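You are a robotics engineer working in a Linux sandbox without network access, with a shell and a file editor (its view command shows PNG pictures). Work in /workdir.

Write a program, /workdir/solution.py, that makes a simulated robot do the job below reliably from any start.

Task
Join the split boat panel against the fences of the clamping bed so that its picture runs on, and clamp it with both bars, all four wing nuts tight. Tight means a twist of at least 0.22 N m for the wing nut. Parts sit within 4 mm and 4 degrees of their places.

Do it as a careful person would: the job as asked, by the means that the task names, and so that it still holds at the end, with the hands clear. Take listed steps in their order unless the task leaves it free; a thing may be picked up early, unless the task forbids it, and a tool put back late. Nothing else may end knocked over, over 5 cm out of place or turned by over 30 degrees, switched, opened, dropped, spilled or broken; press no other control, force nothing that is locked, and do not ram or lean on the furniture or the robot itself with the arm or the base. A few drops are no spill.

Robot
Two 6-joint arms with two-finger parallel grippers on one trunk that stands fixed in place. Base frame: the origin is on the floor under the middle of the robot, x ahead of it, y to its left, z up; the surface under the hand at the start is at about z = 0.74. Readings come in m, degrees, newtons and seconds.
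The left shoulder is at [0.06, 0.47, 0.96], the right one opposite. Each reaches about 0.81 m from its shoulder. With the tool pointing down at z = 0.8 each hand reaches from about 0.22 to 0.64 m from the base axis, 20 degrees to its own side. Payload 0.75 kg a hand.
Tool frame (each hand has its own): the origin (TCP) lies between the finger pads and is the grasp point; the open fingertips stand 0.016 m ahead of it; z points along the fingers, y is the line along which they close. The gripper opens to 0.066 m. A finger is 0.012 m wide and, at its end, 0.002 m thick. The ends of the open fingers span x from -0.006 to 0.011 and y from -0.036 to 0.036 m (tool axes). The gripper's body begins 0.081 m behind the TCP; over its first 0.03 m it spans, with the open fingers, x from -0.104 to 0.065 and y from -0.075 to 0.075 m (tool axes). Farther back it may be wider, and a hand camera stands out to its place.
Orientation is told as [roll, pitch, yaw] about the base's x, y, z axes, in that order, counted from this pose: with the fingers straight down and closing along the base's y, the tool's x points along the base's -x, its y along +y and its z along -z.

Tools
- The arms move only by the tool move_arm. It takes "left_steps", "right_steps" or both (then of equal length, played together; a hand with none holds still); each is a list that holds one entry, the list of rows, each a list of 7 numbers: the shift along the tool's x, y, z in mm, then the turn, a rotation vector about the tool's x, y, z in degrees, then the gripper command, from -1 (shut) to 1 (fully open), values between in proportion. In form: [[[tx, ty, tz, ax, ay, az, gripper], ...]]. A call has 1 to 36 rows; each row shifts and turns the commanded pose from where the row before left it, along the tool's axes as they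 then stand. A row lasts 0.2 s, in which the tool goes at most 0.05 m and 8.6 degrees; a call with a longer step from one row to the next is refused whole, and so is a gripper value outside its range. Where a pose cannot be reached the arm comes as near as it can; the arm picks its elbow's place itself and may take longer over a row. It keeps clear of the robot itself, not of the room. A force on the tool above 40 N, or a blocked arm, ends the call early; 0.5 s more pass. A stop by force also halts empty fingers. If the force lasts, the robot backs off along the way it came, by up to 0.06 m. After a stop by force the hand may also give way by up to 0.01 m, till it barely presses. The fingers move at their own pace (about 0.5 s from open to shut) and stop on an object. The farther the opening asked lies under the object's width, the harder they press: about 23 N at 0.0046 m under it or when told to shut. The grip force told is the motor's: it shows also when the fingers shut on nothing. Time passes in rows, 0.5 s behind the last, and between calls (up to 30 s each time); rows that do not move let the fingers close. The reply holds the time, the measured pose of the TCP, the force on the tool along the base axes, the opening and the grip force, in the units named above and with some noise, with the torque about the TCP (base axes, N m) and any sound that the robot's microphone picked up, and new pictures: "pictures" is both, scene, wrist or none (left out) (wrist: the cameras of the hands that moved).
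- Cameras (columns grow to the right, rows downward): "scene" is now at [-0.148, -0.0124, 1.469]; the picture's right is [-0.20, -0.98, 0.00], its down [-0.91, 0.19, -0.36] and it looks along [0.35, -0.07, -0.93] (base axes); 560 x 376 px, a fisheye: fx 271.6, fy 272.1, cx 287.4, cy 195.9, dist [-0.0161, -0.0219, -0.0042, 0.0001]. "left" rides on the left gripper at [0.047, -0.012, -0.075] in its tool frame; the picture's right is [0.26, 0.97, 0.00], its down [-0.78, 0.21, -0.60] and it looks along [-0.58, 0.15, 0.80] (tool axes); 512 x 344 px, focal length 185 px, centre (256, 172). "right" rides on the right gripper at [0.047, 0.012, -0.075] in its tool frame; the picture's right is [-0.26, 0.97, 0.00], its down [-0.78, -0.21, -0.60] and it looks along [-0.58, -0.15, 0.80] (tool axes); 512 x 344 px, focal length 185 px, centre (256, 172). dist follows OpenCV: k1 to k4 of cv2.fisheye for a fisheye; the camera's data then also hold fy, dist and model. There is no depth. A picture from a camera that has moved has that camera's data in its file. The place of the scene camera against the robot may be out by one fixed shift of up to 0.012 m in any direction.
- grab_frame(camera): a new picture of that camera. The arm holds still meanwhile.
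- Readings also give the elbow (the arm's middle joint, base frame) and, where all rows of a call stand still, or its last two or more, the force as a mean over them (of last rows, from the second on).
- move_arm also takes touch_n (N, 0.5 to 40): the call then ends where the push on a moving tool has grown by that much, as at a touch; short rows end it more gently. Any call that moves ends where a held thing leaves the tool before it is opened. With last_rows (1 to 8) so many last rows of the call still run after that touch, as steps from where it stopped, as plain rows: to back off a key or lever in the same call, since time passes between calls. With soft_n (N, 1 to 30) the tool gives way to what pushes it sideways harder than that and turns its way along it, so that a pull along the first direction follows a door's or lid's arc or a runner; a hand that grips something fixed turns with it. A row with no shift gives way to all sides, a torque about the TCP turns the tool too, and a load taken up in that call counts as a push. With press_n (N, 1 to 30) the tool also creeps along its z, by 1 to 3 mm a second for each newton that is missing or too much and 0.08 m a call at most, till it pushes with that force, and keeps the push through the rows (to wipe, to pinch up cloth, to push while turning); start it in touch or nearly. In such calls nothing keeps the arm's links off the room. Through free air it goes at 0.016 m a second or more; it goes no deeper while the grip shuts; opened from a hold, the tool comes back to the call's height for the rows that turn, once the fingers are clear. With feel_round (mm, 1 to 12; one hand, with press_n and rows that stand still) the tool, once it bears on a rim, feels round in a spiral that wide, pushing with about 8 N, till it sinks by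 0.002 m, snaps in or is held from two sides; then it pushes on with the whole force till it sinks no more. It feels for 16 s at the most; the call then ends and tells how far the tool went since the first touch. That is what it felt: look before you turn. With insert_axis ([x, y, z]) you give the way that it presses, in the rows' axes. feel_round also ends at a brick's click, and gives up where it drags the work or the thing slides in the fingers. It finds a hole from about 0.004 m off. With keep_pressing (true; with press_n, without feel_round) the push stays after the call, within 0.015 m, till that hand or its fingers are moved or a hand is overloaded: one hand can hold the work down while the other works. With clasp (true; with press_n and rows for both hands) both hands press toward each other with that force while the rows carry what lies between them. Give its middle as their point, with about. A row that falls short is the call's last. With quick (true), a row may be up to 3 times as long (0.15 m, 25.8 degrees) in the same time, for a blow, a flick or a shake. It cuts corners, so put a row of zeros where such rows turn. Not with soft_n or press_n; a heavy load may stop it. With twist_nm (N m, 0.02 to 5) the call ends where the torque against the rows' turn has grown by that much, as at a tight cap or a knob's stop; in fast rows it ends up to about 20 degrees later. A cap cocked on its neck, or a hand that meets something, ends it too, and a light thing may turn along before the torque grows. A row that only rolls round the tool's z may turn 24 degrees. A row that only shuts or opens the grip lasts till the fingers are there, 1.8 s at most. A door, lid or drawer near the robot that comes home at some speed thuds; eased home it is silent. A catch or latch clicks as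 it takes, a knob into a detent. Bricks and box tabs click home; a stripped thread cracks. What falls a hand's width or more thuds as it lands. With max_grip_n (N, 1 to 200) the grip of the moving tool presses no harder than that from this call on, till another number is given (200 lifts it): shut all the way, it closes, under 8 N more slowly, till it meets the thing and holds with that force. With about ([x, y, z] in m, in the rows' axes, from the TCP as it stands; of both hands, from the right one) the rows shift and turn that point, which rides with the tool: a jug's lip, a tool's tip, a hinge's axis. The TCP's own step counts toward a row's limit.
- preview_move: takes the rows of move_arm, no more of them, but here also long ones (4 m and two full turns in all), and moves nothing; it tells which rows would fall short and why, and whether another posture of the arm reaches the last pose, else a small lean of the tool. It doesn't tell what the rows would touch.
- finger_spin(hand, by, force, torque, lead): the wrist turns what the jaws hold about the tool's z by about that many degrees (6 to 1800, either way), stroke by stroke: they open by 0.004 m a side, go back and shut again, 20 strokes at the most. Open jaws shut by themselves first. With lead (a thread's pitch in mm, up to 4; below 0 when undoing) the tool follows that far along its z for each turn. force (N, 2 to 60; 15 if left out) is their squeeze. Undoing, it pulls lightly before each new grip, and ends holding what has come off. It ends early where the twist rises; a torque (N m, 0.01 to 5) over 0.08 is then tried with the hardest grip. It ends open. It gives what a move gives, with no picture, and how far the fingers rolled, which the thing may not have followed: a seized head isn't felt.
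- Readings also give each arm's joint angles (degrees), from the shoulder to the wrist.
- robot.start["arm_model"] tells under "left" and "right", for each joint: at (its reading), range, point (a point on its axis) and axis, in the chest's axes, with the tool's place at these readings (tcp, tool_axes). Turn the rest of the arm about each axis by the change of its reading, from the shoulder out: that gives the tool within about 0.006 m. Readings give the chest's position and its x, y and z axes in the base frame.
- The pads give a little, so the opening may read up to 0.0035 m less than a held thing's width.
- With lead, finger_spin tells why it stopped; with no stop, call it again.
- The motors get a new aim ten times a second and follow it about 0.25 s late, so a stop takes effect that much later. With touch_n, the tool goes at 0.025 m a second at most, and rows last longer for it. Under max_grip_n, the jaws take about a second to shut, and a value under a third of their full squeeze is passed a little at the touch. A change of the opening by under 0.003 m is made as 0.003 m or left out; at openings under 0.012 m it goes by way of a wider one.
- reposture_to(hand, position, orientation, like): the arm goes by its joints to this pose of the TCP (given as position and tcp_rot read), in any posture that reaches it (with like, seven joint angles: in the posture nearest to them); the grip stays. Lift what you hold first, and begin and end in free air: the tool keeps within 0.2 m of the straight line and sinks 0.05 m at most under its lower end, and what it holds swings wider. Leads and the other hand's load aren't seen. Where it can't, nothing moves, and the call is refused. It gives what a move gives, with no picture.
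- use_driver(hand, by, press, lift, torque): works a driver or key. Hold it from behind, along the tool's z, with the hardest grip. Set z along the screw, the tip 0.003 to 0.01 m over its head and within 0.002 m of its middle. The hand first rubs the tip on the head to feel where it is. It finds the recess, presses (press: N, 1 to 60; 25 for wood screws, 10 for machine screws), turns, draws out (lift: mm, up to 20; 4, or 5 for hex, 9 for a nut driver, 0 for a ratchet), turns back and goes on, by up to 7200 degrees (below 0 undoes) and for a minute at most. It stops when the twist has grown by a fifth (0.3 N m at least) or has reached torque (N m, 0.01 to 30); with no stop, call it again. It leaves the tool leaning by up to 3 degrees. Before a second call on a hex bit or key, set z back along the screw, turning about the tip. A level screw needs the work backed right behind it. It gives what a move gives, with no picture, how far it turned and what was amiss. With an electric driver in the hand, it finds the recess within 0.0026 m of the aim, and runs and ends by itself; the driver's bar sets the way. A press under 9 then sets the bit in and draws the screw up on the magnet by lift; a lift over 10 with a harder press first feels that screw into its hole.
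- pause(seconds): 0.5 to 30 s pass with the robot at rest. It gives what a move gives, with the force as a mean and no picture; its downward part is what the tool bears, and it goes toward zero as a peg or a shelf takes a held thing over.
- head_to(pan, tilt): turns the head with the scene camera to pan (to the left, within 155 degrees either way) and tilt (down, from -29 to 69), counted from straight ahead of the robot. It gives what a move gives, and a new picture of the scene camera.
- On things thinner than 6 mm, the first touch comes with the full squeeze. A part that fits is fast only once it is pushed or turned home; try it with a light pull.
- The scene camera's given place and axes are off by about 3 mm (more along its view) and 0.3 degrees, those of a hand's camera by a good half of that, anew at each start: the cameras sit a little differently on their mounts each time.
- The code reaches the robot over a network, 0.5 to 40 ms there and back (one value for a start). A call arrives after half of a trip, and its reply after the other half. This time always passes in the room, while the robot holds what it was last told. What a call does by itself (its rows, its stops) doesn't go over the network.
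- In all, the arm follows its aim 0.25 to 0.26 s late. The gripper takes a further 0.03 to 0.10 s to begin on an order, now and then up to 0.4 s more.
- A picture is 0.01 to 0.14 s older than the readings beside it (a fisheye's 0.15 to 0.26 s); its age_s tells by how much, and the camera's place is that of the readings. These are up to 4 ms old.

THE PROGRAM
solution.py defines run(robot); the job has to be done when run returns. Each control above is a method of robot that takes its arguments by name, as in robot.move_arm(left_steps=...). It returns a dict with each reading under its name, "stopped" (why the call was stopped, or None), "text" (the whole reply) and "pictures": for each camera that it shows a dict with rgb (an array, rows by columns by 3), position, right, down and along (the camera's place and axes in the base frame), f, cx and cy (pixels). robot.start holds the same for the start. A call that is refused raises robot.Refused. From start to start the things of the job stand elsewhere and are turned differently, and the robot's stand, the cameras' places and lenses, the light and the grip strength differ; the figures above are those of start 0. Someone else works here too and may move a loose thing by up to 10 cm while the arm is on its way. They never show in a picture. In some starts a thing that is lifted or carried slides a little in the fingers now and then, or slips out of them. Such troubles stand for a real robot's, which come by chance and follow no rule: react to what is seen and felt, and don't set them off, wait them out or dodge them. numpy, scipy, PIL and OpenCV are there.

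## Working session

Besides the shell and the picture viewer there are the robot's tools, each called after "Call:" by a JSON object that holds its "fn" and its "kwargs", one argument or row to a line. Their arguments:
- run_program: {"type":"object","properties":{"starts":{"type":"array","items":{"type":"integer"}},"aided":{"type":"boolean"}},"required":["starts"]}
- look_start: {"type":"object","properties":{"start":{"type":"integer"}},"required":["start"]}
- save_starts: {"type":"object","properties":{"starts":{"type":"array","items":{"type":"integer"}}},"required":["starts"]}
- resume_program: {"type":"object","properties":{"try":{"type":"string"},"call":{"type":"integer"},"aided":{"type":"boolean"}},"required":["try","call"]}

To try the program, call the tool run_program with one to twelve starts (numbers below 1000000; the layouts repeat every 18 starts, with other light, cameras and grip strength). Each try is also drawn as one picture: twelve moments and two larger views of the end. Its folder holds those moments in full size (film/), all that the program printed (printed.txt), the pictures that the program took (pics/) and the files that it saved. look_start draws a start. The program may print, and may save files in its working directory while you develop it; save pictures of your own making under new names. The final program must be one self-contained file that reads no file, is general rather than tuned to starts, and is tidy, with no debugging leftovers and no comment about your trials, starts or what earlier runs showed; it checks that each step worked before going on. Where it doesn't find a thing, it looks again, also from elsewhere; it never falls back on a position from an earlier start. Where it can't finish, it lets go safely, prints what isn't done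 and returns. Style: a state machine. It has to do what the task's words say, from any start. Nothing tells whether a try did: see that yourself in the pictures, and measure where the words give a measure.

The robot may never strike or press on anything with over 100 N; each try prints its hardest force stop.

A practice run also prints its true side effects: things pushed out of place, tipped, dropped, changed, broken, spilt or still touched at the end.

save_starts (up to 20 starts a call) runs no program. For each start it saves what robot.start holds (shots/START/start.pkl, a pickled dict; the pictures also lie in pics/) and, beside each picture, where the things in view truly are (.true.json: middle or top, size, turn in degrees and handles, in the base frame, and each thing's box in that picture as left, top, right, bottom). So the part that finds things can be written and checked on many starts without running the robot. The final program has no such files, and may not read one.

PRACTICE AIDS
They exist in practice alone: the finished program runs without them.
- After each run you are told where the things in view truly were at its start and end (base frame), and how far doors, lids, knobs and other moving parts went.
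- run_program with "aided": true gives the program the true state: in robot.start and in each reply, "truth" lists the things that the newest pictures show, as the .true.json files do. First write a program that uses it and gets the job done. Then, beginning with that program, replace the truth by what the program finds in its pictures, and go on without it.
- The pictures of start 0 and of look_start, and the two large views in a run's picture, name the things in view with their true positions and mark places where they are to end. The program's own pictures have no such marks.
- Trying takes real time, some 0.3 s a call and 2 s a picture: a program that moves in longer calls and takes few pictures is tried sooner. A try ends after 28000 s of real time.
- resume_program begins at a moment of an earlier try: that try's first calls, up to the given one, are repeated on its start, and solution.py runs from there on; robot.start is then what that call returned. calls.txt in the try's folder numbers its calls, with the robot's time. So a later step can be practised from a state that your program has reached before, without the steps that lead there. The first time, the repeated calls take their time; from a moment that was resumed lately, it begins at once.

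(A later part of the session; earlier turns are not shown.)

```bash
cd /workdir; cp -r src src_bak6; cat src/00_head.py src/20_things.py src/30_vision.py
```

```text
"""Join the split boat panel on the clamping bed and clamp it with two bars and four wing nuts.

The program is a state machine (class Job).  Beneath it lie models of the things, a fit of those
models to camera pictures, and a layer that plans and plays moves of the two soft arms.
Poses are 4 x 4 matrices in the bed's frame, in metres; the drawings of the things are in mm.
"""
import functools
import itertools
from dataclasses import dataclass, field, replace

import cv2
import numpy as np
from scipy.optimize import least_squares, linprog
from scipy.spatial.transform import Rotation

MM = 0.001
DEG = np.pi / 180
X, Y, Z = np.eye(3)
ORIGIN = np.eye(4)


# ------------------------------------------------------------------------------------ geometry

def shift(x=0.0, y=0.0, z=0.0):
    """The pose that shifts.  Like turn and level, it makes a table of poses from a table of numbers."""
    pose = np.zeros(np.broadcast(x, y, z).shape + (4, 4)) + ORIGIN
    pose[..., 0, 3], pose[..., 1, 3], pose[..., 2, 3] = x, y, z
    return pose


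def turn(axis, angle):
    """The pose that turns about the x, y or z axis (0, 1, 2)."""
    i, j = (axis + 1) % 3, (axis + 2) % 3
    pose = np.zeros(np.shape(angle) + (4, 4)) + ORIGIN
    pose[..., i, i] = pose[..., j, j] = np.cos(angle)
    pose[..., j, i] = np.sin(angle)
    pose[..., i, j] = -pose[..., j, i]
    return pose


def level(x, y, z, yaw):
    return shift(x, y, z) @ turn(2, yaw)


def to_pose(six):
    """The pose of a shift and a rotation vector."""
    pose = shift(*six[:3])
    pose[:3, :3] = cv2.Rodrigues(np.array(six[3:], float))[0]
    return pose


def to_six(pose):
    return np.r_[pose[:3, 3], Rotation.from_matrix(pose[:3, :3]).as_rotvec()]


def inverse(pose):
    back = np.eye(4)
    back[:3, :3] = pose[:3, :3].T
    back[:3, 3] = -pose[:3, :3].T @ pose[:3, 3]
    return back


def carry(pose, points):
    return np.asarray(points) @ pose[:3, :3].T + pose[:3, 3]


def frame(axes, origin):
    """The pose with the given (nearly orthogonal) axes and origin."""
    u, _, v = np.linalg.svd(np.array(axes, float).T)
    pose = shift(*origin)
    pose[:3, :3] = u @ v
    return pose


def apart(a, b):
    """Distance and angle between two poses."""
    cosine = (np.sum(a[:3, :3] * b[:3, :3]) - 1) / 2
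    return np.linalg.norm(a[:3, 3] - b[:3, 3]), np.arccos(np.clip(cosine, -1, 1))


def blend(a, b, part):
    return a @ to_pose(to_six(inverse(a) @ b) * part)


def unit(vectors):
    return vectors / (np.linalg.norm(vectors, axis=-1, keepdims=True) + 1e-12)


def wrap(angle, period=2 * np.pi):
    return (angle + period / 2) % period - period / 2


def heading(vector):
    return np.arctan2(vector[..., 1], vector[..., 0])


def lean_of(pose):
    """The angle between a pose's z axis and the vertical, up or down."""
    return np.arccos(np.minimum(np.abs(pose[..., 2, 2]), 1))


def every(*choices):
    """All combinations of the choices, one row of numbers for each list."""
    return np.array(list(itertools.product(*choices)), float).T


def box(x0, x1, y0, y1):
    return [(x0, y0), (x1, y0), (x1, y1), (x0, y1)]


def ring(x, y, radius, corners=16):
    angles = np.arange(corners) * 2 * np.pi / corners
    return np.c_[x + radius * np.cos(angles), y + radius * np.sin(angles)]


# -------------------------------------------------------------------------------------- things
# The bed's frame lies under its middle, on the work board; x points away from the robot.
# Every loose thing has its frame at its middle, a wing nut at the middle of its bearing face.

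TABLE_WOOD, TABLE_GREEN = (146, 107, 64), (78, 82, 69)
BOARD_GREY = (112, 100, 84)
BED_WOOD, BED_SIDE = (180, 132, 85), (85, 58, 32)
DARK_WOOD, DARK_SIDE = (112, 76, 58), (48, 30, 20)
BAR_WOOD, HOLE_BLACK = (110, 89, 82), (22, 15, 12)
BLOCK_WOOD, BLOCK_SIDE = (185, 155, 105), (90, 72, 45)
STEEL = (105, 88, 72)
BRASS, BRASS_SIDE, BRASS_HOLE = (220, 170, 68), (105, 76, 26), (45, 32, 10)
SKY, SEA, HULL = (192, 147, 77), (86, 122, 156), (158, 90, 63)
SAIL_RED, SAIL_WHITE, LEAF = (187, 71, 50), (195, 190, 178), (120, 122, 62)
BORDER, CUT_FACE = (154, 74, 59), (82, 66, 38)

BOARD_DROP = 12          # the work board's thickness
BED_TOP, FENCE_TOP, STUD_TOP = 20, 27, 69
NEAR, FAR = -55, 55      # the bars' places
STUDS = [(x, y) for x in (NEAR, FAR) for y in (115, -115)]
THICK = 20               # pieces and bars
BAR_WIDTH, BAR_LENGTH, HOLE_RADIUS = 26, 266, 4.8

# The panel as it lies against the fences: the cuts' y at its near and far ends, and its picture.
PIECE_NAMES = ('sun piece', 'red sail piece', 'white sail piece', 'sprig piece')
CUTS = [(84.8, 84.8), (37.3, 51), (5.5, -3.5), (-44, -35.5), (-82, -82)]
PANEL_X = 1.2
PICTURE = [
    (SEA, [(-26, 86), (-21, 45), (-18.5, 35), (-26, 4), (-28, -3), (-33, -52), (-29, -86), (-96, -86), (-96, 86)]),
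    (HULL, [(-25, 63), (-25, 43), (-30, 2), (-20, -41), (-15.5, -63), (-50, -38), (-50, 41)]),
    (SAIL_RED, [(-12, 59), (-14.5, 6.5), (59, 6)]),
    (SAIL_WHITE, [(-14.5, -3.5), (71, -3.5), (-5, -55.5)]),
    (BORDER, box(89.6, 93.3, -80.4, 83)), (BORDER, box(-93.3, -89.6, -80.4, 83)),
    (BORDER, box(-93, 93, 79.3, 83)), (BORDER, box(-93, 93, -80.4, -76.7)),
    (SAIL_RED, ring(68, 63, 12.5)),
    (LEAF, [(86, -40), (86, -52), (44, -76), (36, -70), (38, -62), (68, -43)]),
]


def paint_panel(grain=4):
    """A function that gives the picture's colour at points of the panel."""
    canvas = np.full((200 * grain, 200 * grain, 3), SKY, np.uint8)
    for colour, outline in PICTURE:
        corners = (np.array(outline, float)[:, ::-1] + 100) * grain - 0.5
        cv2.fillPoly(canvas, [np.round(corners * 16).astype(np.int32)], colour, shift=4)
    return lambda x, y: canvas[((x + 100) * grain).astype(int), ((y + 100) * grain).astype(int)]


def make_piece(left, right, picture=paint_panel()):
    """The model of the strip between two cuts, and its place on the bed."""
    middle = (sum(left) + sum(right)) / 4
    outline = np.array([(-95, left[0]), (-95, right[0]), (95, right[1]), (95, left[1])]) - (0, middle)

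    def paint(spots, colour):
        return np.where(spots[:, 2:] > 0, picture(spots[:, 0], spots[:, 1] + middle), colour)

    solid = Solid(slab(outline, -THICK / 2, THICK / 2), (165, 135, 80), CUT_FACE, paint=paint)
    lines = []
    for _, shape in PICTURE[:-2]:
        for a, b in zip(shape, np.roll(shape, -1, 0)):
            line = np.linspace(a, b, 2 + int(np.linalg.norm(b - a))) - (0, middle)
            line = line[solid.gap(np.c_[line, np.zeros(len(line))] * MM) < -2 * MM]
            if len(line) > 1:
                lines.append((line[[0, -1]], THICK / 2, Z))
    return Model([solid], lines), shift(PANEL_X * MM, middle * MM, (BED_TOP + THICK / 2) * MM)


def make_bar():
    def paint(spots, colour):
        return np.where(np.hypot(np.abs(spots[:, :1]) - 115, spots[:, 1:2]) < HOLE_RADIUS, HOLE_BLACK, colour)

    outline = box(-BAR_LENGTH / 2, BAR_LENGTH / 2, -BAR_WIDTH / 2, BAR_WIDTH / 2)
    rims = [(ring(x, 0, HOLE_RADIUS, 24)[np.arange(25) % 24], side * THICK / 2, side * Z)
            for x in (-115, 115) for side in (-1, 1)]
    return Model([Solid(slab(outline, -THICK / 2, THICK / 2), BAR_WOOD, DARK_SIDE, paint=paint)], rims,
                 cues=np.diag(np.float32([0.6, 1, 1])))


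def make_nut():
    def paint(spots, colour):
        return np.where(np.hypot(spots[:, :1], spots[:, 1:2]) < 4, BRASS_HOLE, colour)

    wing = np.array([(8, 1.6), (13, 3.2), (21, 12.4), (21, 24), (14, 24), (7.4, 12)])
    solids = [Solid(slab(ring(0, 0, 9.3, 20), 0, 11), BRASS, BRASS_SIDE, smooth=True, paint=paint)]
    solids += [Solid(carry(turn(0, np.pi / 2), slab(wing * (side, 1), -2.1, 2.1)), BRASS, BRASS_SIDE)
               for side in (-1, 1)]
    rims = [(ring(0, 0, 4, 16)[np.arange(17) % 16], z, normal) for z, normal in ((0, -Z), (11, Z))]
    return Model(solids, rims, spacing=0.5, mesh=4, cues=np.diag(np.float32([0.5, 0, 1.3])), shiny=True)


def make_bed():
    solids = [Solid(slab(box(-110, 110, -135, 135), 0, BED_TOP), BED_WOOD, BED_SIDE),
              Solid(slab(box(-100, 96.4, 85.2, 97.2), BED_TOP, FENCE_TOP), DARK_WOOD, DARK_SIDE),
              Solid(slab(box(96.4, 108.6, -104.4, 97.2), BED_TOP, FENCE_TOP), DARK_WOOD, DARK_SIDE)]
    solids += [Solid(slab(ring(x, y, 3.9, 12), BED_TOP, STUD_TOP), STEEL, STEEL, smooth=True) for x, y in STUDS]
    return Model(solids, spacing=2)


def make_board():
    solids = [Solid(slab(box(-180, 120, -400, 400), -BOARD_DROP, 0), BOARD_GREY, (55, 48, 40))]
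    for x, y in itertools.product((-1, 1), repeat=2):
        solids += [Solid(slab(box(110.5 * x, 121 * x, 111.5 * y, 146.3 * y), 0, 7), BLOCK_WOOD, BLOCK_SIDE),
                   Solid(slab(box(86 * x, 110.5 * x, 135.5 * y, 146.3 * y), 0, 7), BLOCK_WOOD, BLOCK_SIDE)]
    return Model(solids, spacing=2)


def make_finger(side):
    """A finger in the tool's frame, with the gripper shut."""
    def section(x0, x1, y0, y1):
        return box(x0, x1, y0 * side, y1 * side)

    levels = [(15.5, section(-1, 9, 0, 2)), (-33, section(-21, 16, 4, 23)), (-43, section(-24, 18, 5, 24)),
              (-50, section(-22, 29, 6, 24)), (-58, section(-20, 29, 6, 24)), (-66, section(-18, 22, 7, 24))]
    return Model([Solid(slab(back, low, high, front)) for (high, front), (low, back) in zip(levels, levels[1:])])


def make_palm():
    """The rest of the hand in the tool's frame: rail, the two cameras and the wrist."""
    return Model([Solid(slab(box(-27, 27, -72, 72), -108, -79)),
                  Solid(slab(box(27, 68, -24, 24), -98, -71)),
                  Solid(slab(box(-95, -27, -23, 23), -135, -96, box(-104, -60, -23, 23))),
                  Solid(slab(box(-30, 30, -30, 30), -220, -108))], spacing=50, mesh=12)


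def make_surrounds():
    """The table, and room left for what stands on it behind the board and to its left."""
    return Model([*TABLE.solids,
                  Solid(slab(box(138, 420, -265, 305), -BOARD_DROP, 260, box(215, 420, -265, 305))),
                  Solid(slab(box(-100, 130, 452, 710), -BOARD_DROP, 132, box(-55, 75, 495, 630)))], spacing=500)


PIECES = {name: make_piece(*cuts) for name, cuts in zip(PIECE_NAMES, zip(CUTS, CUTS[1:]))}
BAR, NUT, BED, BOARD = make_bar(), make_nut(), make_bed(), make_board()
BENCH = Model(BED.solids + BOARD.solids, spacing=2)
FINGERS, PALM = {side: make_finger(side) for side in (-1, 1)}, make_palm()
NUT_MIDDLE = np.array([0, 0, 9.5]) * MM
FOREARM = Model([Solid(slab(box(-35, 35, -35, 35), 0, 300))], spacing=50, mesh=25)
TABLE = Model([Solid(slab(box(-900, 900, -900, 900), -99, -BOARD_DROP))], spacing=500)
SURROUNDS = make_surrounds()
BODY = Model([Solid(slab(box(-300, 183, -700, 700), 0, 838))], spacing=500)     # in the robot's frame
UNSEEN = Model([Solid(slab(box(-260, 220, -520, 520), 0, 75))], spacing=500)     # room for parts not yet found


# -------------------------------------------------------------------------------------- vision

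TONE_MIX = np.array([[1 / 3, 1.2, -1.66], [1 / 3, -1.2, 2.66], [1 / 3, 0, -1]], np.float32)
TONE_DOUBT = np.array([0.4, 0.09, 0.06], np.float32)


class View:
    """A picture with its camera's pose.  `free` marks the pixels that the fingers leave free."""

    def __init__(self, picture):
        self.rgb = np.asarray(picture['rgb'])
        self.pose = frame([picture['right'], picture['down'], picture['along']], picture['position'])
        self.focal = np.array([picture['f'], picture.get('fy', picture['f'])])
        self.centre = np.array([picture['cx'], picture['cy']])
        self.fisheye = picture.get('dist')
        self.free = np.ones(self.rgb.shape[:2], bool)
        self.tint = np.zeros(3, np.float32)

    def pixels(self, local):
        """Where points given in the camera's frame show."""
        flat = local[..., :2] / np.maximum(local[..., 2:], 1e-3)
        if self.fisheye is not None:
            radius = np.linalg.norm(flat, axis=-1, keepdims=True) + 1e-9
            angle = np.arctan(radius)
            flat = flat / radius * angle * np.polyval(np.r_[np.flip(self.fisheye), 1], angle ** 2)
        return flat * self.focal + self.centre

    def project(self, points):
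        return self.pixels(carry(inverse(self.pose), points))

    def rays(self, pixels):
        flat = (pixels.reshape(-1, 2) - self.centre) / self.focal
        return unit(np.c_[flat, np.ones(len(flat))]) @ self.pose[:3, :3].T

    def shows(self, pixels):
        height, width = self.free.shape
        column, row = np.moveaxis(np.clip(pixels, -1, width).astype(int), -1, 0)
        inside = (column > 0) & (column < width - 1) & (row > 0) & (row < height - 1)
        return inside & self.free[row * inside, column * inside]

    def blurred(self, blur):
        return cv2.GaussianBlur(self.rgb.astype(np.float32), (0, 0), blur)

    def sample(self, pixels, blur):
        """The colours at a table of pixels."""
        where = np.clip(pixels - 0.5, -9, 999).astype(np.float32)
        return cv2.remap(self.blurred(blur), where[..., 0], where[..., 1], cv2.INTER_LINEAR)

    def tones(self, pixels, blur=0.6):
        """The tones at a table of pixels, without the picture's own light and colour cast."""
        return tone(self.sample(pixels, blur)) - self.tint


def tone(colours):
    """Brightness, redness and yellowness, on a scale on which light and colour cast only add.

    The yellowness is nil for grey and for plain wood, high for brass and low for the dark bars.
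    """
    return np.log(colours + 14.0) @ TONE_MIX


def changes(colours, cues):
    """How the tones change along short lines of colours."""
    return np.diff(colours, axis=-2) / (colours.mean(-2, keepdims=True) + 14) @ TONE_MIX @ cues


@dataclass
class Edges:
    """Points on a model's edges, and the lines in one picture on which they were seen."""
    points: np.ndarray
    pixels: np.ndarray
    normals: np.ndarray
    quality: np.ndarray

    def misfit(self, view, relative):
        """Each point's distance in pixels from its line, and how that changes with the model's pose."""
        local = carry(relative, self.points)
        error = np.sum((view.pixels(local) - self.pixels) * self.normals, 1)
        pull = np.c_[self.normals, -np.sum(self.normals * local[:, :2], 1) / local[:, 2]]
        pull = pull * (view.focal[0] / local[:, 2:]) @ relative[:3, :3]
        return error, np.c_[pull, np.cross(self.points, pull)]


def find_edges(view, model, pose, others, scale, reach=6):
    """Look for a model's edges within reach * scale pixels of where they should show.

    The colours across each edge are worked out from the models and slid along the picture's.
    """
    origin = view.pose[:3, 3]
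    points = carry(pose, model.points)
    sight = points - origin
    facing = np.einsum('nkj,nj->nk', model.faces, unit(sight) @ pose[:3, :3]) < 0
    pixels = view.project(points)
    along = view.project(points + model.tangents @ pose[:3, :3].T * model.steps[:, None]) - pixels
    wanted = facing.any(1) & ~(model.smooth & facing.all(1)) & (sight @ view.pose[:3, 2] > 0.02)
    wanted &= view.shows(pixels) & (model.ranks < np.linalg.norm(along, axis=1) / (2.5 * scale))
    placed = [(model, pose), *others]
    kept = np.flatnonzero(wanted)
    kept = kept[cast(placed, origin, unit(sight[kept]))[0] > np.linalg.norm(sight[kept], axis=1) - 1.5 * MM]
    along = unit(along[kept])
    normals = along[:, ::-1] * (-1, 1)

    def across(count):
        steps = (np.arange(count) - (count - 1) / 2) * 0.5 * scale
        return pixels[kept, None] + steps[:, None] * normals[:, None]

    clear = view.shows(across(14)[:, [0, -1]]).all(1)
    kept, along, normals = kept[clear], along[clear], normals[clear]
    if not len(kept):
        return Edges(np.zeros((0, 3)), np.zeros((0, 2)), np.zeros((0, 2)), np.zeros(0))
    drawn = cast(placed, origin, view.rays(across(20)))[1].reshape(len(kept), 20, 3)
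    drawn = changes(cv2.GaussianBlur(drawn, (7, 1), 1.5)[:, 2:-2], model.cues)
    line = across(16 + 4 * reach)
    blur = 0.55 * scale
    seen = sum(view.sample(line + k * scale * along[:, None], blur) for k in (-1, 0, 1)) / 3
    seen = changes(np.lib.stride_tricks.sliding_window_view(seen, 16, axis=1).swapaxes(2, 3), model.cues)
    window = np.hanning(19)[2:-2]
    strength = np.einsum('nkc,nkc,k->cn', drawn, drawn, window)[..., None]
    match = np.einsum('nkc,nskc,k->cns', drawn, seen, window)
    if model.shiny:
        match = np.hypot(match[0] / np.sqrt(strength[0] + 2e-4), match[2].clip(0) / np.sqrt(strength[2] + 2e-4))
    else:
        match = match.sum(0) / np.sqrt(strength.sum(0) + 1e-3)
    match /= np.sqrt(np.einsum('nskc,nskc,k->ns', seen, seen, window) + 1e-3)
    slides = np.arange(-2 * reach, 2 * reach + 1)
    best = np.clip((match - 0.15 * (slides / (2 * reach)) ** 2).argmax(1), 1, 4 * reach - 1)
    before, peak, after = (match[np.arange(len(kept)), best + k] for k in (-1, 0, 1))
    slide = slides[best] + np.clip(0.5 * (before - after) / np.minimum(before - 2 * peak + after, -1e-6), -1, 1)
    plain = strength.sum((0, 2)) > 2e-3
    return Edges(model.points[kept][plain], (pixels[kept] + normals * (0.5 * scale * slide)[:, None])[plain],
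                 normals[plain], np.clip((peak[plain] - 0.45) / 0.35, 0, 1))


@dataclass
class Fit:
    """A fitted pose, the share and number of edge points that bear it out, and its information."""
    pose: np.ndarray
    share: float
    count: float
    information: np.ndarray
    worth: float = 0.0


def belief(millimetres, degrees, pose=ORIGIN):
    """The information in a guess, from its doubt along and about the axes of a frame in which it has that pose."""
    lever = np.cross(pose[:3, 3], pose[:3, :3].T).T
    motion = np.block([[pose[:3, :3], lever], [np.zeros((3, 3)), pose[:3, :3]]])
    weighted = motion / np.r_[np.ones(3) * millimetres * MM, np.ones(3) * degrees * DEG][:, None]
    return weighted.T @ weighted


def fit_pose(views, model, guess, prior, others=(), scales=(2, 1, 1)):
    """Fit a model's pose to pictures, from a guess and the belief in it."""
    pose = guess
    for number, scale in enumerate(scales):
        reach = 6 if number < len(scales) - 1 else 3
        found = [(view, find_edges(view, model, pose, others, scale, reach)) for view in views]
        quality = np.concatenate([edges.quality for _, edges in found])
        for tolerance in np.array([4, 3, 2, 1.5, 1, 0.7, 0.7]) * scale:
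            parts = [edges.misfit(view, inverse(view.pose) @ pose) for view, edges in found]
            error, slope = (np.concatenate(part) for part in zip(*parts))
            weight = quality / (1 + (error / tolerance) ** 2) ** 2
            information = slope.T @ (slope * weight[:, None]) / (1.5 * scale) ** 2
            pull = slope.T @ (error * weight) / (1.5 * scale) ** 2 + prior @ to_six(inverse(guess) @ pose)
            pose = pose @ to_pose(-np.linalg.solve(information + prior, pull))
    count = np.sum(quality * (np.abs(error) < 1.2 * scales[-1]))
    return Fit(pose, count / max(len(error), 1), count, information)
```

```bash
cd /workdir; cat src/50_cell.py src/55_keep.py
```

```text
# ----------------------------------------------------------------------------- moving and seeing

TABLE_HEIGHT = 0.74
LEVERS = np.array([3, 3, 2, 1.2, 1.2, 0.6])     # how much each joint moves the hand


@dataclass(eq=False)
class Thing:
    """A loose part."""
    name: str
    model: Model
    pose: np.ndarray = None     # where it was last seen or put
    known: bool = False         # it is believed to be there still
    close: bool = False         # that has been seen from close by
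    grip: np.ndarray = None     # its pose in the tool's frame, while it is held
    troubles: int = 0           # how often a step with it has gone wrong
    pushes: int = 0             # how often a piece has been pushed since it was laid
    checks: int = 0             # how often it has been measured at its place
    strokes: int = 0            # how often a nut has been given half a turn
    seatings: int = 0           # how often a nut has been turned till it was tight
    tight: bool = False


class Cell:
    """The two arms and what is known of the bench: moves that keep clear, looks and calibration."""

    def __init__(self, robot, things):
        self.robot = robot
        self.arms = [Arm(robot, 'left'), Arm(robot, 'right')]
        self.things, self.table = things, ORIGIN
        self.set_base(shift(-0.6, 0, -TABLE_HEIGHT - BOARD_DROP * MM))

    def set_base(self, pose):
        self.base = pose
        for arm in self.arms:
            arm.base = pose

    @property
    def bed_distance(self):
        """How far ahead of the robot the bed stands."""
        return inverse(self.base)[0, 3]

    def other(self, arm):
        return self.arms[arm is self.arms[0]]

    def nearest_arm(self, point):
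        return min(self.arms, key=lambda arm: np.linalg.norm(arm.shoulder - point))

    def placed(self, *but):
        """The bench and the things whose places are known, as (model, pose)."""
        for arm in self.arms:
            if arm.load:
                arm.load.pose = arm.pose @ arm.load.grip
        return [(BENCH, ORIGIN)] + [(thing.model, thing.pose) for thing in self.things
                                    if thing.known and thing not in but]

    def scenery(self, *but):
        """What is placed, the table with what stands on it, and the robot's own body."""
        return self.placed(*but) + [(SURROUNDS, self.table), (BODY, self.base)]

    def obstacles(self, arm):
        other = self.other(arm)
        return self.scenery(arm.load) + other.parts(other.q)

    def route(self, arm, goal):
        """A clear way to joint angles, as a list of joint angles; None if none is found."""
        obstacles, load = self.obstacles(arm), arm.load and (arm.load.model, arm.load.grip)

        def rise(q):
            way, room = [q], arm.room(q, obstacles, load=load)
            while room < 24 * MM and len(way) < 7:
                higher = arm.joints(shift(z=10 * MM) @ arm.tool(way[-1]), 0.0)
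                if higher is None or (more := arm.room(higher, obstacles, load=load)) < room - 1 * MM:
                    break
                way, room = [*way, higher], more
            return way, (arm.tool(way[-1]), room)

        def clear(a, b, enough):
            for q in np.linspace(a, b, 2 + int(np.abs((b - a) * LEVERS).max() / (5 * DEG))):
                needed = min(room - 2 * MM + 0.15 * apart(arm.tool(q), end)[0] for end, room in ends)
                if arm.room(q, obstacles, load=load) < min(needed, enough):
                    return False
            return True

        def raised(q, angle):
            return np.minimum(q + np.array([0, -1, 0.3, 0, 0.4, 0]) * angle * DEG, arm.linkage.high - 2 * DEG)

        (up, down), ends = zip(rise(arm.q), rise(goal))
        lifts = (0, 0), (8, 8), (16, 16), (25, 25), (0, 16), (16, 0), (40, 40)
        for enough, (first, second) in itertools.product((20 * MM, 9 * MM), lifts):
            way = [up[-1], raised(up[-1], first), raised(down[-1], second), down[-1]]
            if all(clear(a, b, enough) for a, b in zip(way, way[1:])):
                return up[1:] + way[1:3] + down[::-1]
        return None

    def travel(self, arm, goal, rest=1):
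        arm.base = self.base
        way = None if goal is None else self.route(arm, goal)
        if way is None:
            raise Trouble(f'no clear way for the {arm.side} arm')
        if arm.play(way, rest=rest)['stopped'] or apart(arm.pose, arm.tool(goal))[0] > 30 * MM:
            raise Trouble(f'the {arm.side} arm was held up on its way')

    def park(self, arm):
        goal = arm.linkage.backward(aim(arm.linkage.shoulder + (0.3, 0, 0.05), 0, 0))
        if np.abs(goal - arm.q)[:5].max() > 5 * DEG:
            self.travel(arm, np.r_[goal[:5], np.clip(arm.q[5], -2, 2)])

    def call_on(self, arm):
        """Make room for an arm."""
        self.park(self.other(arm))
        return arm

    def viewpoints(self, arm, point, distances, leans=(0, 15, 30, 45, 60), row=70):
        """Joint angles from which the hand camera sees a point over the fingertips."""
        ray = unit(arm.camera[:3, :3] @ (0, (row - 172) / 185, 1))
        outward = heading(point - arm.shoulder)
        found = []
        for distance, lean, roll in itertools.product(distances, leans, range(-180, 180, 30)):
            for azimuth in (0, -50, 50) if lean else (0,):
                pose = aim(point, outward + azimuth * DEG, lean * DEG, (roll + azimuth) * DEG)
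                found.append(arm.joints(pose @ shift(*(-ray * distance - arm.camera[:3, 3])), 6 * DEG))
        return [q for q in found if q is not None]

    def look_at(self, arm, point, distance, unlike=(), wary=False, span=np.zeros(3)):
        """A picture of a point from well above, and from another side than in the views `unlike`.

        The direction `span` is to run across the picture, which is wider than high.
        """
        def cost(q):
            eye = arm.eye(arm.tool(q))
            way = unit(eye[:3, 3] - point)
            alike = max((way @ unit(view.pose[:3, 3] - point) for view in unlike), default=0)
            travel = np.abs((q - arm.q) * LEVERS).max()
            return 3 * (1 - way[2]) + 15 * max(alike - 0.85, 0) + 0.25 * travel - (eye[:3, 0] @ span) ** 2

        obstacles = self.obstacles(arm) + [(UNSEEN, ORIGIN)] * wary
        for farther in (1, 1.4, 2):
            for q in sorted(self.viewpoints(arm, point, [distance * farther]), key=cost):
                if arm.room(q, obstacles, FULL_OPENING) > 20 * MM and self.route(arm, q):
                    self.travel(arm, q, rest=2)
                    if arm.opening < FULL_OPENING:
                        arm.grip(FULL_OPENING)
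                    return self.look(arm)
        raise Trouble(f'the {arm.side} camera has no place to look from')

    def look(self, arm):
        """A picture, with its light and colour cast judged from the bench."""
        other = self.other(arm)
        view = arm.look(other.parts(other.q))
        pixels = np.stack(np.meshgrid(np.arange(4, 512, 8.0), np.arange(4, 344, 8.0)), -1)
        _, colours, which = cast(self.placed(), view.pose[:3, 3], view.rays(pixels))
        bare = (which == 0) & view.shows(pixels).ravel()
        if bare.sum() > 60:
            arm.tint = np.median(tone(view.sample(pixels, 2.0)).reshape(-1, 3)[bare] - tone(colours[bare]), 0)
        view.tint = arm.tint
        return view

    def find_bench(self):
        """The bench's rough pose in the robot's frame, from the scene camera."""
        for arm in self.arms:
            self.park(arm)
        for pan, tilt in ((0, 45), (25, 55), (-25, 35)):
            view = View(self.robot.head_to(pan=pan, tilt=tilt)['pictures']['scene'])
            chart = Chart([view], shift(0.55, 0, TABLE_HEIGHT + 30 * MM), (0.4, 0.6), 5 * MM)
            score, pose = chart.correlate(self.placed(), (0.14, 0.17), np.arange(-30, 31, 3) * DEG)
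            if score > 0.36:
                return pose @ shift(z=-18 * MM)
        raise Trouble('the clamping bed is not to be seen')

    def calibrate(self, count=9):
        """Find the bench's place and the errors of the arms' readings from pictures, and return these."""
        sightings = []
        for arm in self.arms:
            self.call_on(arm)
            obstacles = self.obstacles(arm) + [(UNSEEN, ORIGIN)]
            free = np.array([q for q in self.viewpoints(arm, np.zeros(3), (0.25, 0.33))
                             if unit(arm.eye(arm.tool(q))[:3, 3])[2] > 0.68 and arm.room(q, obstacles) > 28 * MM])
            chosen = [min(free, key=lambda q: arm.eye(arm.tool(q))[2, 2])]
            while len(chosen) < count:
                spread = np.linalg.norm((free[:, None] - chosen) * LEVERS, axis=2).min(1)
                chosen.append(free[spread.argmax()])
            for q in chosen[:1] + sorted(chosen[1:], key=lambda q: q[5]):
                self.travel(arm, q, rest=2)
                view = self.look(arm)
                fit = fit_pose([view], BENCH, ORIGIN, belief(30, 5), scales=(7, 5, 3, 2, 1, 1))
                if fit.share > 0.35:
                    sightings.append((arm, view, inverse(view.pose) @ fit.pose, fit.information))
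                    self.adjust(sightings)
            if sum(seen_by is arm for seen_by, *_ in sightings) < count / 2:
                raise Trouble(f'the {arm.side} camera does not make out the bed')
        for arm, view, *_ in sightings:
            view.pose = self.base @ arm.camera_pose(view, arm.offsets, arm.mount)
        return [view for _, view, *_ in sightings]

    def adjust(self, sightings):
        """The least-squares calibration."""
        floor = np.diag(np.r_[[0.2 * MM] * 3, [0.04 * DEG] * 3] ** 2)
        weights = [np.linalg.inv(np.linalg.cholesky(np.linalg.inv(information + np.eye(6)) + floor))
                   for *_, information in sightings]
        doubt = np.r_[OFFSET_DOUBT, MOUNT_DOUBT, OFFSET_DOUBT, MOUNT_DOUBT, 0.03, 0.03, 0.005, 0.008, 0.008, 0.1]
        known = np.r_[np.ravel([(arm.offsets, arm.mount) for arm in self.arms]), to_six(inverse(self.base))]
        prior = np.r_[np.zeros(24), known[24:26], TABLE_HEIGHT + BOARD_DROP * MM, 0, 0, known[29]]

        def misfits(values):
            values = prior + values * doubt
            errors = []
            for (arm, view, seen, _), weight in zip(sightings, weights):
                offsets, mount = values[:24].reshape(2, 2, 6)[self.arms.index(arm)]
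                expected = inverse(arm.camera_pose(view, offsets, mount)) @ to_pose(values[24:])
                errors.append(weight @ to_six(inverse(seen) @ expected))
            return np.array(errors)

        def robust(values):
            errors = misfits(values)
            return np.r_[(errors / (1 + np.mean(errors ** 2, 1, keepdims=True) / 4) ** 0.25).ravel(), values]

        best = least_squares(robust, (known - prior) / doubt, method='lm', ftol=1e-4).x
        values = prior + best * doubt
        for arm, (offsets, mount) in zip(self.arms, values[:24].reshape(2, 2, 6)):
            arm.offsets, arm.mount = offsets, mount
        self.set_base(inverse(to_pose(values[24:])))


# ------------------------------------------------------------------------ keeping track of things

SURVEY = np.array([(0, 60, 40), (-150, 170, 10), (0, 250, 10), (60, 400, 10), (-90, 400, 10)]) * MM
LEAST_SHARE = {NUT: 0.5, BAR: 0.18}     # of a thing's edges; glare hides many of a bar's


def canonical(model, pose):
    """Of a bar's or a nut's two like poses, the one with its y or z axis up."""
    if model is BAR and pose[2, 1] + pose[2, 2] < 0:
        return pose @ turn(0, np.pi)
    return pose @ turn(2, np.pi) if model is NUT and pose[2, 1] < 0 else pose


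def middle_of(thing):
    return carry(thing.pose, NUT_MIDDLE if thing.model is NUT else np.zeros(3))


def is_on_board(thing):
    return BOARD.gap(middle_of(thing) * (1, 1, 0)) <= 0


class Lookout(Cell):
    """Finds the loose things and measures where they are."""

    def accept(self, thing, fits, least):
        """Take the best fit that is not some other thing.  A doubtful one is only noted as a place to look at."""
        taken = [middle_of(other) for other in self.things if other.known]
        for fit in sorted(fits, key=lambda fit: -fit.worth):
            find = Thing(thing.name, thing.model, canonical(thing.model, fit.pose))
            if fit.worth > least - 0.35 and all(np.linalg.norm(middle_of(find) - spot) > 16 * MM for spot in taken):
                thing.pose, thing.known = find.pose, fit.worth > least
                return

    def identify(self, views, things):
        """Look for things anywhere in these pictures, the plain finds first."""
        for least, thing in itertools.product((0.62, 0.38), things):
            if not thing.known and thing.model is not NUT:
                faces = (0, 90) if thing.model is BAR else (0,)
                self.accept(thing, fit_long(views, thing.model, self.placed(), faces), least)
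        nuts = [thing for thing in things if thing.model is NUT and not thing.known]
        for spot in nut_spots(views, self.placed())[:12] if nuts else ():
            self.accept(nuts[0], fit_nut(views, spot, self.placed()), 1.0)
            if not (nuts := [nut for nut in nuts if not nut.known]):
                break

    def survey(self, things, views=(), offset=np.zeros(3)):
        """Look over the whole work place for things."""
        views = list(views)
        for arm, side in zip(self.arms, (1, -1)):
            self.call_on(arm)
            for point in SURVEY:
                views.append(self.look_at(arm, (point + offset) * (1, side, 1), 0.24, views[-1:], wary=True))
        self.identify(views, things)

    def inspect(self, thing, distance, count=2, wary=False):
        """Look for a thing around its last place, from several sides."""
        point = middle_of(thing)
        point[2] = from_above(self.placed(thing), point)[0] + 10 * MM
        arm, views = self.call_on(self.nearest_arm(point)), []
        for _ in range(count):
            views.append(self.look_at(arm, point, distance, views, wary, thing.pose[:3, 0] * (thing.model is not NUT)))
        thing.known = False
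        self.identify(views, [thing])
        thing.close = thing.known and not wary

    def search(self, thing):
        """Find a thing again: first around where it was last, then everywhere."""
        for offset in np.array([(0, 0, 0), (70, -90, 0), (-60, 70, 0)]) * MM:
            if thing.pose is not None:
                self.inspect(thing, 0.24, 3, wary=True)
            if not thing.known:
                self.survey([thing], offset=offset)
            if thing.known:
                return
        raise Trouble(f'the {thing.name} is not to be seen')

    def lose(self, thing):
        thing.known = False
        raise Trouble(f'the {thing.name} is not where it was')

    def track(self, thing, views, millimetres=(5, 5, 1.5), degrees=(2, 1, 3)):
        """Measure a thing that should lie near its known place, with doubts along its level axes; whether it does."""
        level_axes = level(*thing.pose[:3, 3], heading(thing.pose[:3, 0]))
        prior = belief(millimetres, degrees, inverse(level_axes) @ thing.pose)
        scales = (3, 2, 1, 1) if max(millimetres) > 3 else (2, 1, 1)
        fit = fit_pose(views, thing.model, thing.pose, prior, self.placed(thing), scales)
        if found := fit.share > LEAST_SHARE.get(thing.model, 0.28) and fit.count > 15:
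            thing.pose = fit.pose
        return found

    def check(self, things, millimetres, degrees):
        """Measure things that have been put on the bed, from other sides too if need be; those that don't show."""
        point = np.mean([thing.pose[:3, 3] for thing in things], 0)
        arm, views = min(self.arms, key=lambda arm: np.linalg.norm(arm.pose[:3, 3] - point)), []
        while things and len(views) < 3:
            views.append(self.register(arm, self.look_at(self.call_on(arm), point, 0.2, views)))
            for thing in things:
                thing.close = self.track(thing, views, millimetres, degrees)
            things = [thing for thing in things if not thing.close]
        return things

    def register(self, arm, view):
        """Trim an arm's calibration, till it next travels, so that the bed is where a picture shows it."""
        about_eye = inverse(view.pose)
        prior = np.linalg.inv(sum(np.linalg.inv(part) for part in (belief(1.5, 0.1), belief(1, 0.4, about_eye))))
        fit = fit_pose([view], BENCH, ORIGIN, prior, self.placed()[1:])
        if fit.count > 25:
            if fit.share < 0.25:
                raise Trouble('the bed is not where it should be')
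            arm.base, view.pose = inverse(fit.pose) @ arm.base, inverse(fit.pose) @ view.pose
            self.base = blend(self.base, shift(*(arm.base @ inverse(self.base))[:2, 3]) @ self.base, 0.3)
        return view

    def follow_bench(self, motion):
        """Note that the work board has slid; what lies beside it on the table has stayed behind."""
        back = inverse(level(*motion[:2, 3], 0, heading(motion[:3, 0])))
        self.set_base(back @ self.base)
        self.table = back @ self.table
        for thing in self.things:
            if thing.pose is not None and not is_on_board(thing):
                thing.pose = back @ thing.pose

    def check_bench(self):
        """See where the bench stands now.  If it is not near its place, the scene camera looks for it."""
        for _ in range(2):
            view = self.look_at(self.call_on(self.nearest_arm(np.zeros(3))), np.zeros(3), 0.25)
            fit = fit_pose([view], BENCH, ORIGIN, belief((20, 20, 1), (0.3, 0.3, 4)), self.placed()[1:], (7, 5, 3, 2, 1, 1))
            if fit.share > 0.35:
                return self.follow_bench(fit.pose)
            self.follow_bench(self.base @ self.find_bench())
        raise Trouble('the bed is not where it should be')

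    def measure_grip(self, arm, helped=False):
        """See how the load sits between the fingers; the other hand's camera may help."""
        thing = arm.load
        views = [self.register(each, self.look(each)) for each in [arm] + [self.other(arm)] * helped]
        doubts = (4, 1, 4), (1.5, 8, 6 if thing.model is NUT else 1.5)
        fits, least = [], 0.45 if thing.model is NUT else 0.22
        for angle, along in ((0, 0), (15, 0), (-15, 0), (0, 12), (0, -12), (30, 0), (-30, 0)):
            grip = shift(*PAD + along * MM * X) @ turn(1, angle * DEG) @ shift(*-PAD) @ thing.grip
            fits.append(fit_pose(views, thing.model, arm.pose @ grip, belief(*doubts, shift(*-PAD) @ grip),
                                 self.placed(thing), (4, 3, 2, 1, 1)))
            if fits[-1].share > least + 0.25:
                break
        best = max(fits, key=lambda fit: fit.share)
        if best.share < least:
            raise Trouble(f'the {thing.name} is not in the fingers as it should be')
        thing.grip = inverse(arm.pose) @ best.pose
```

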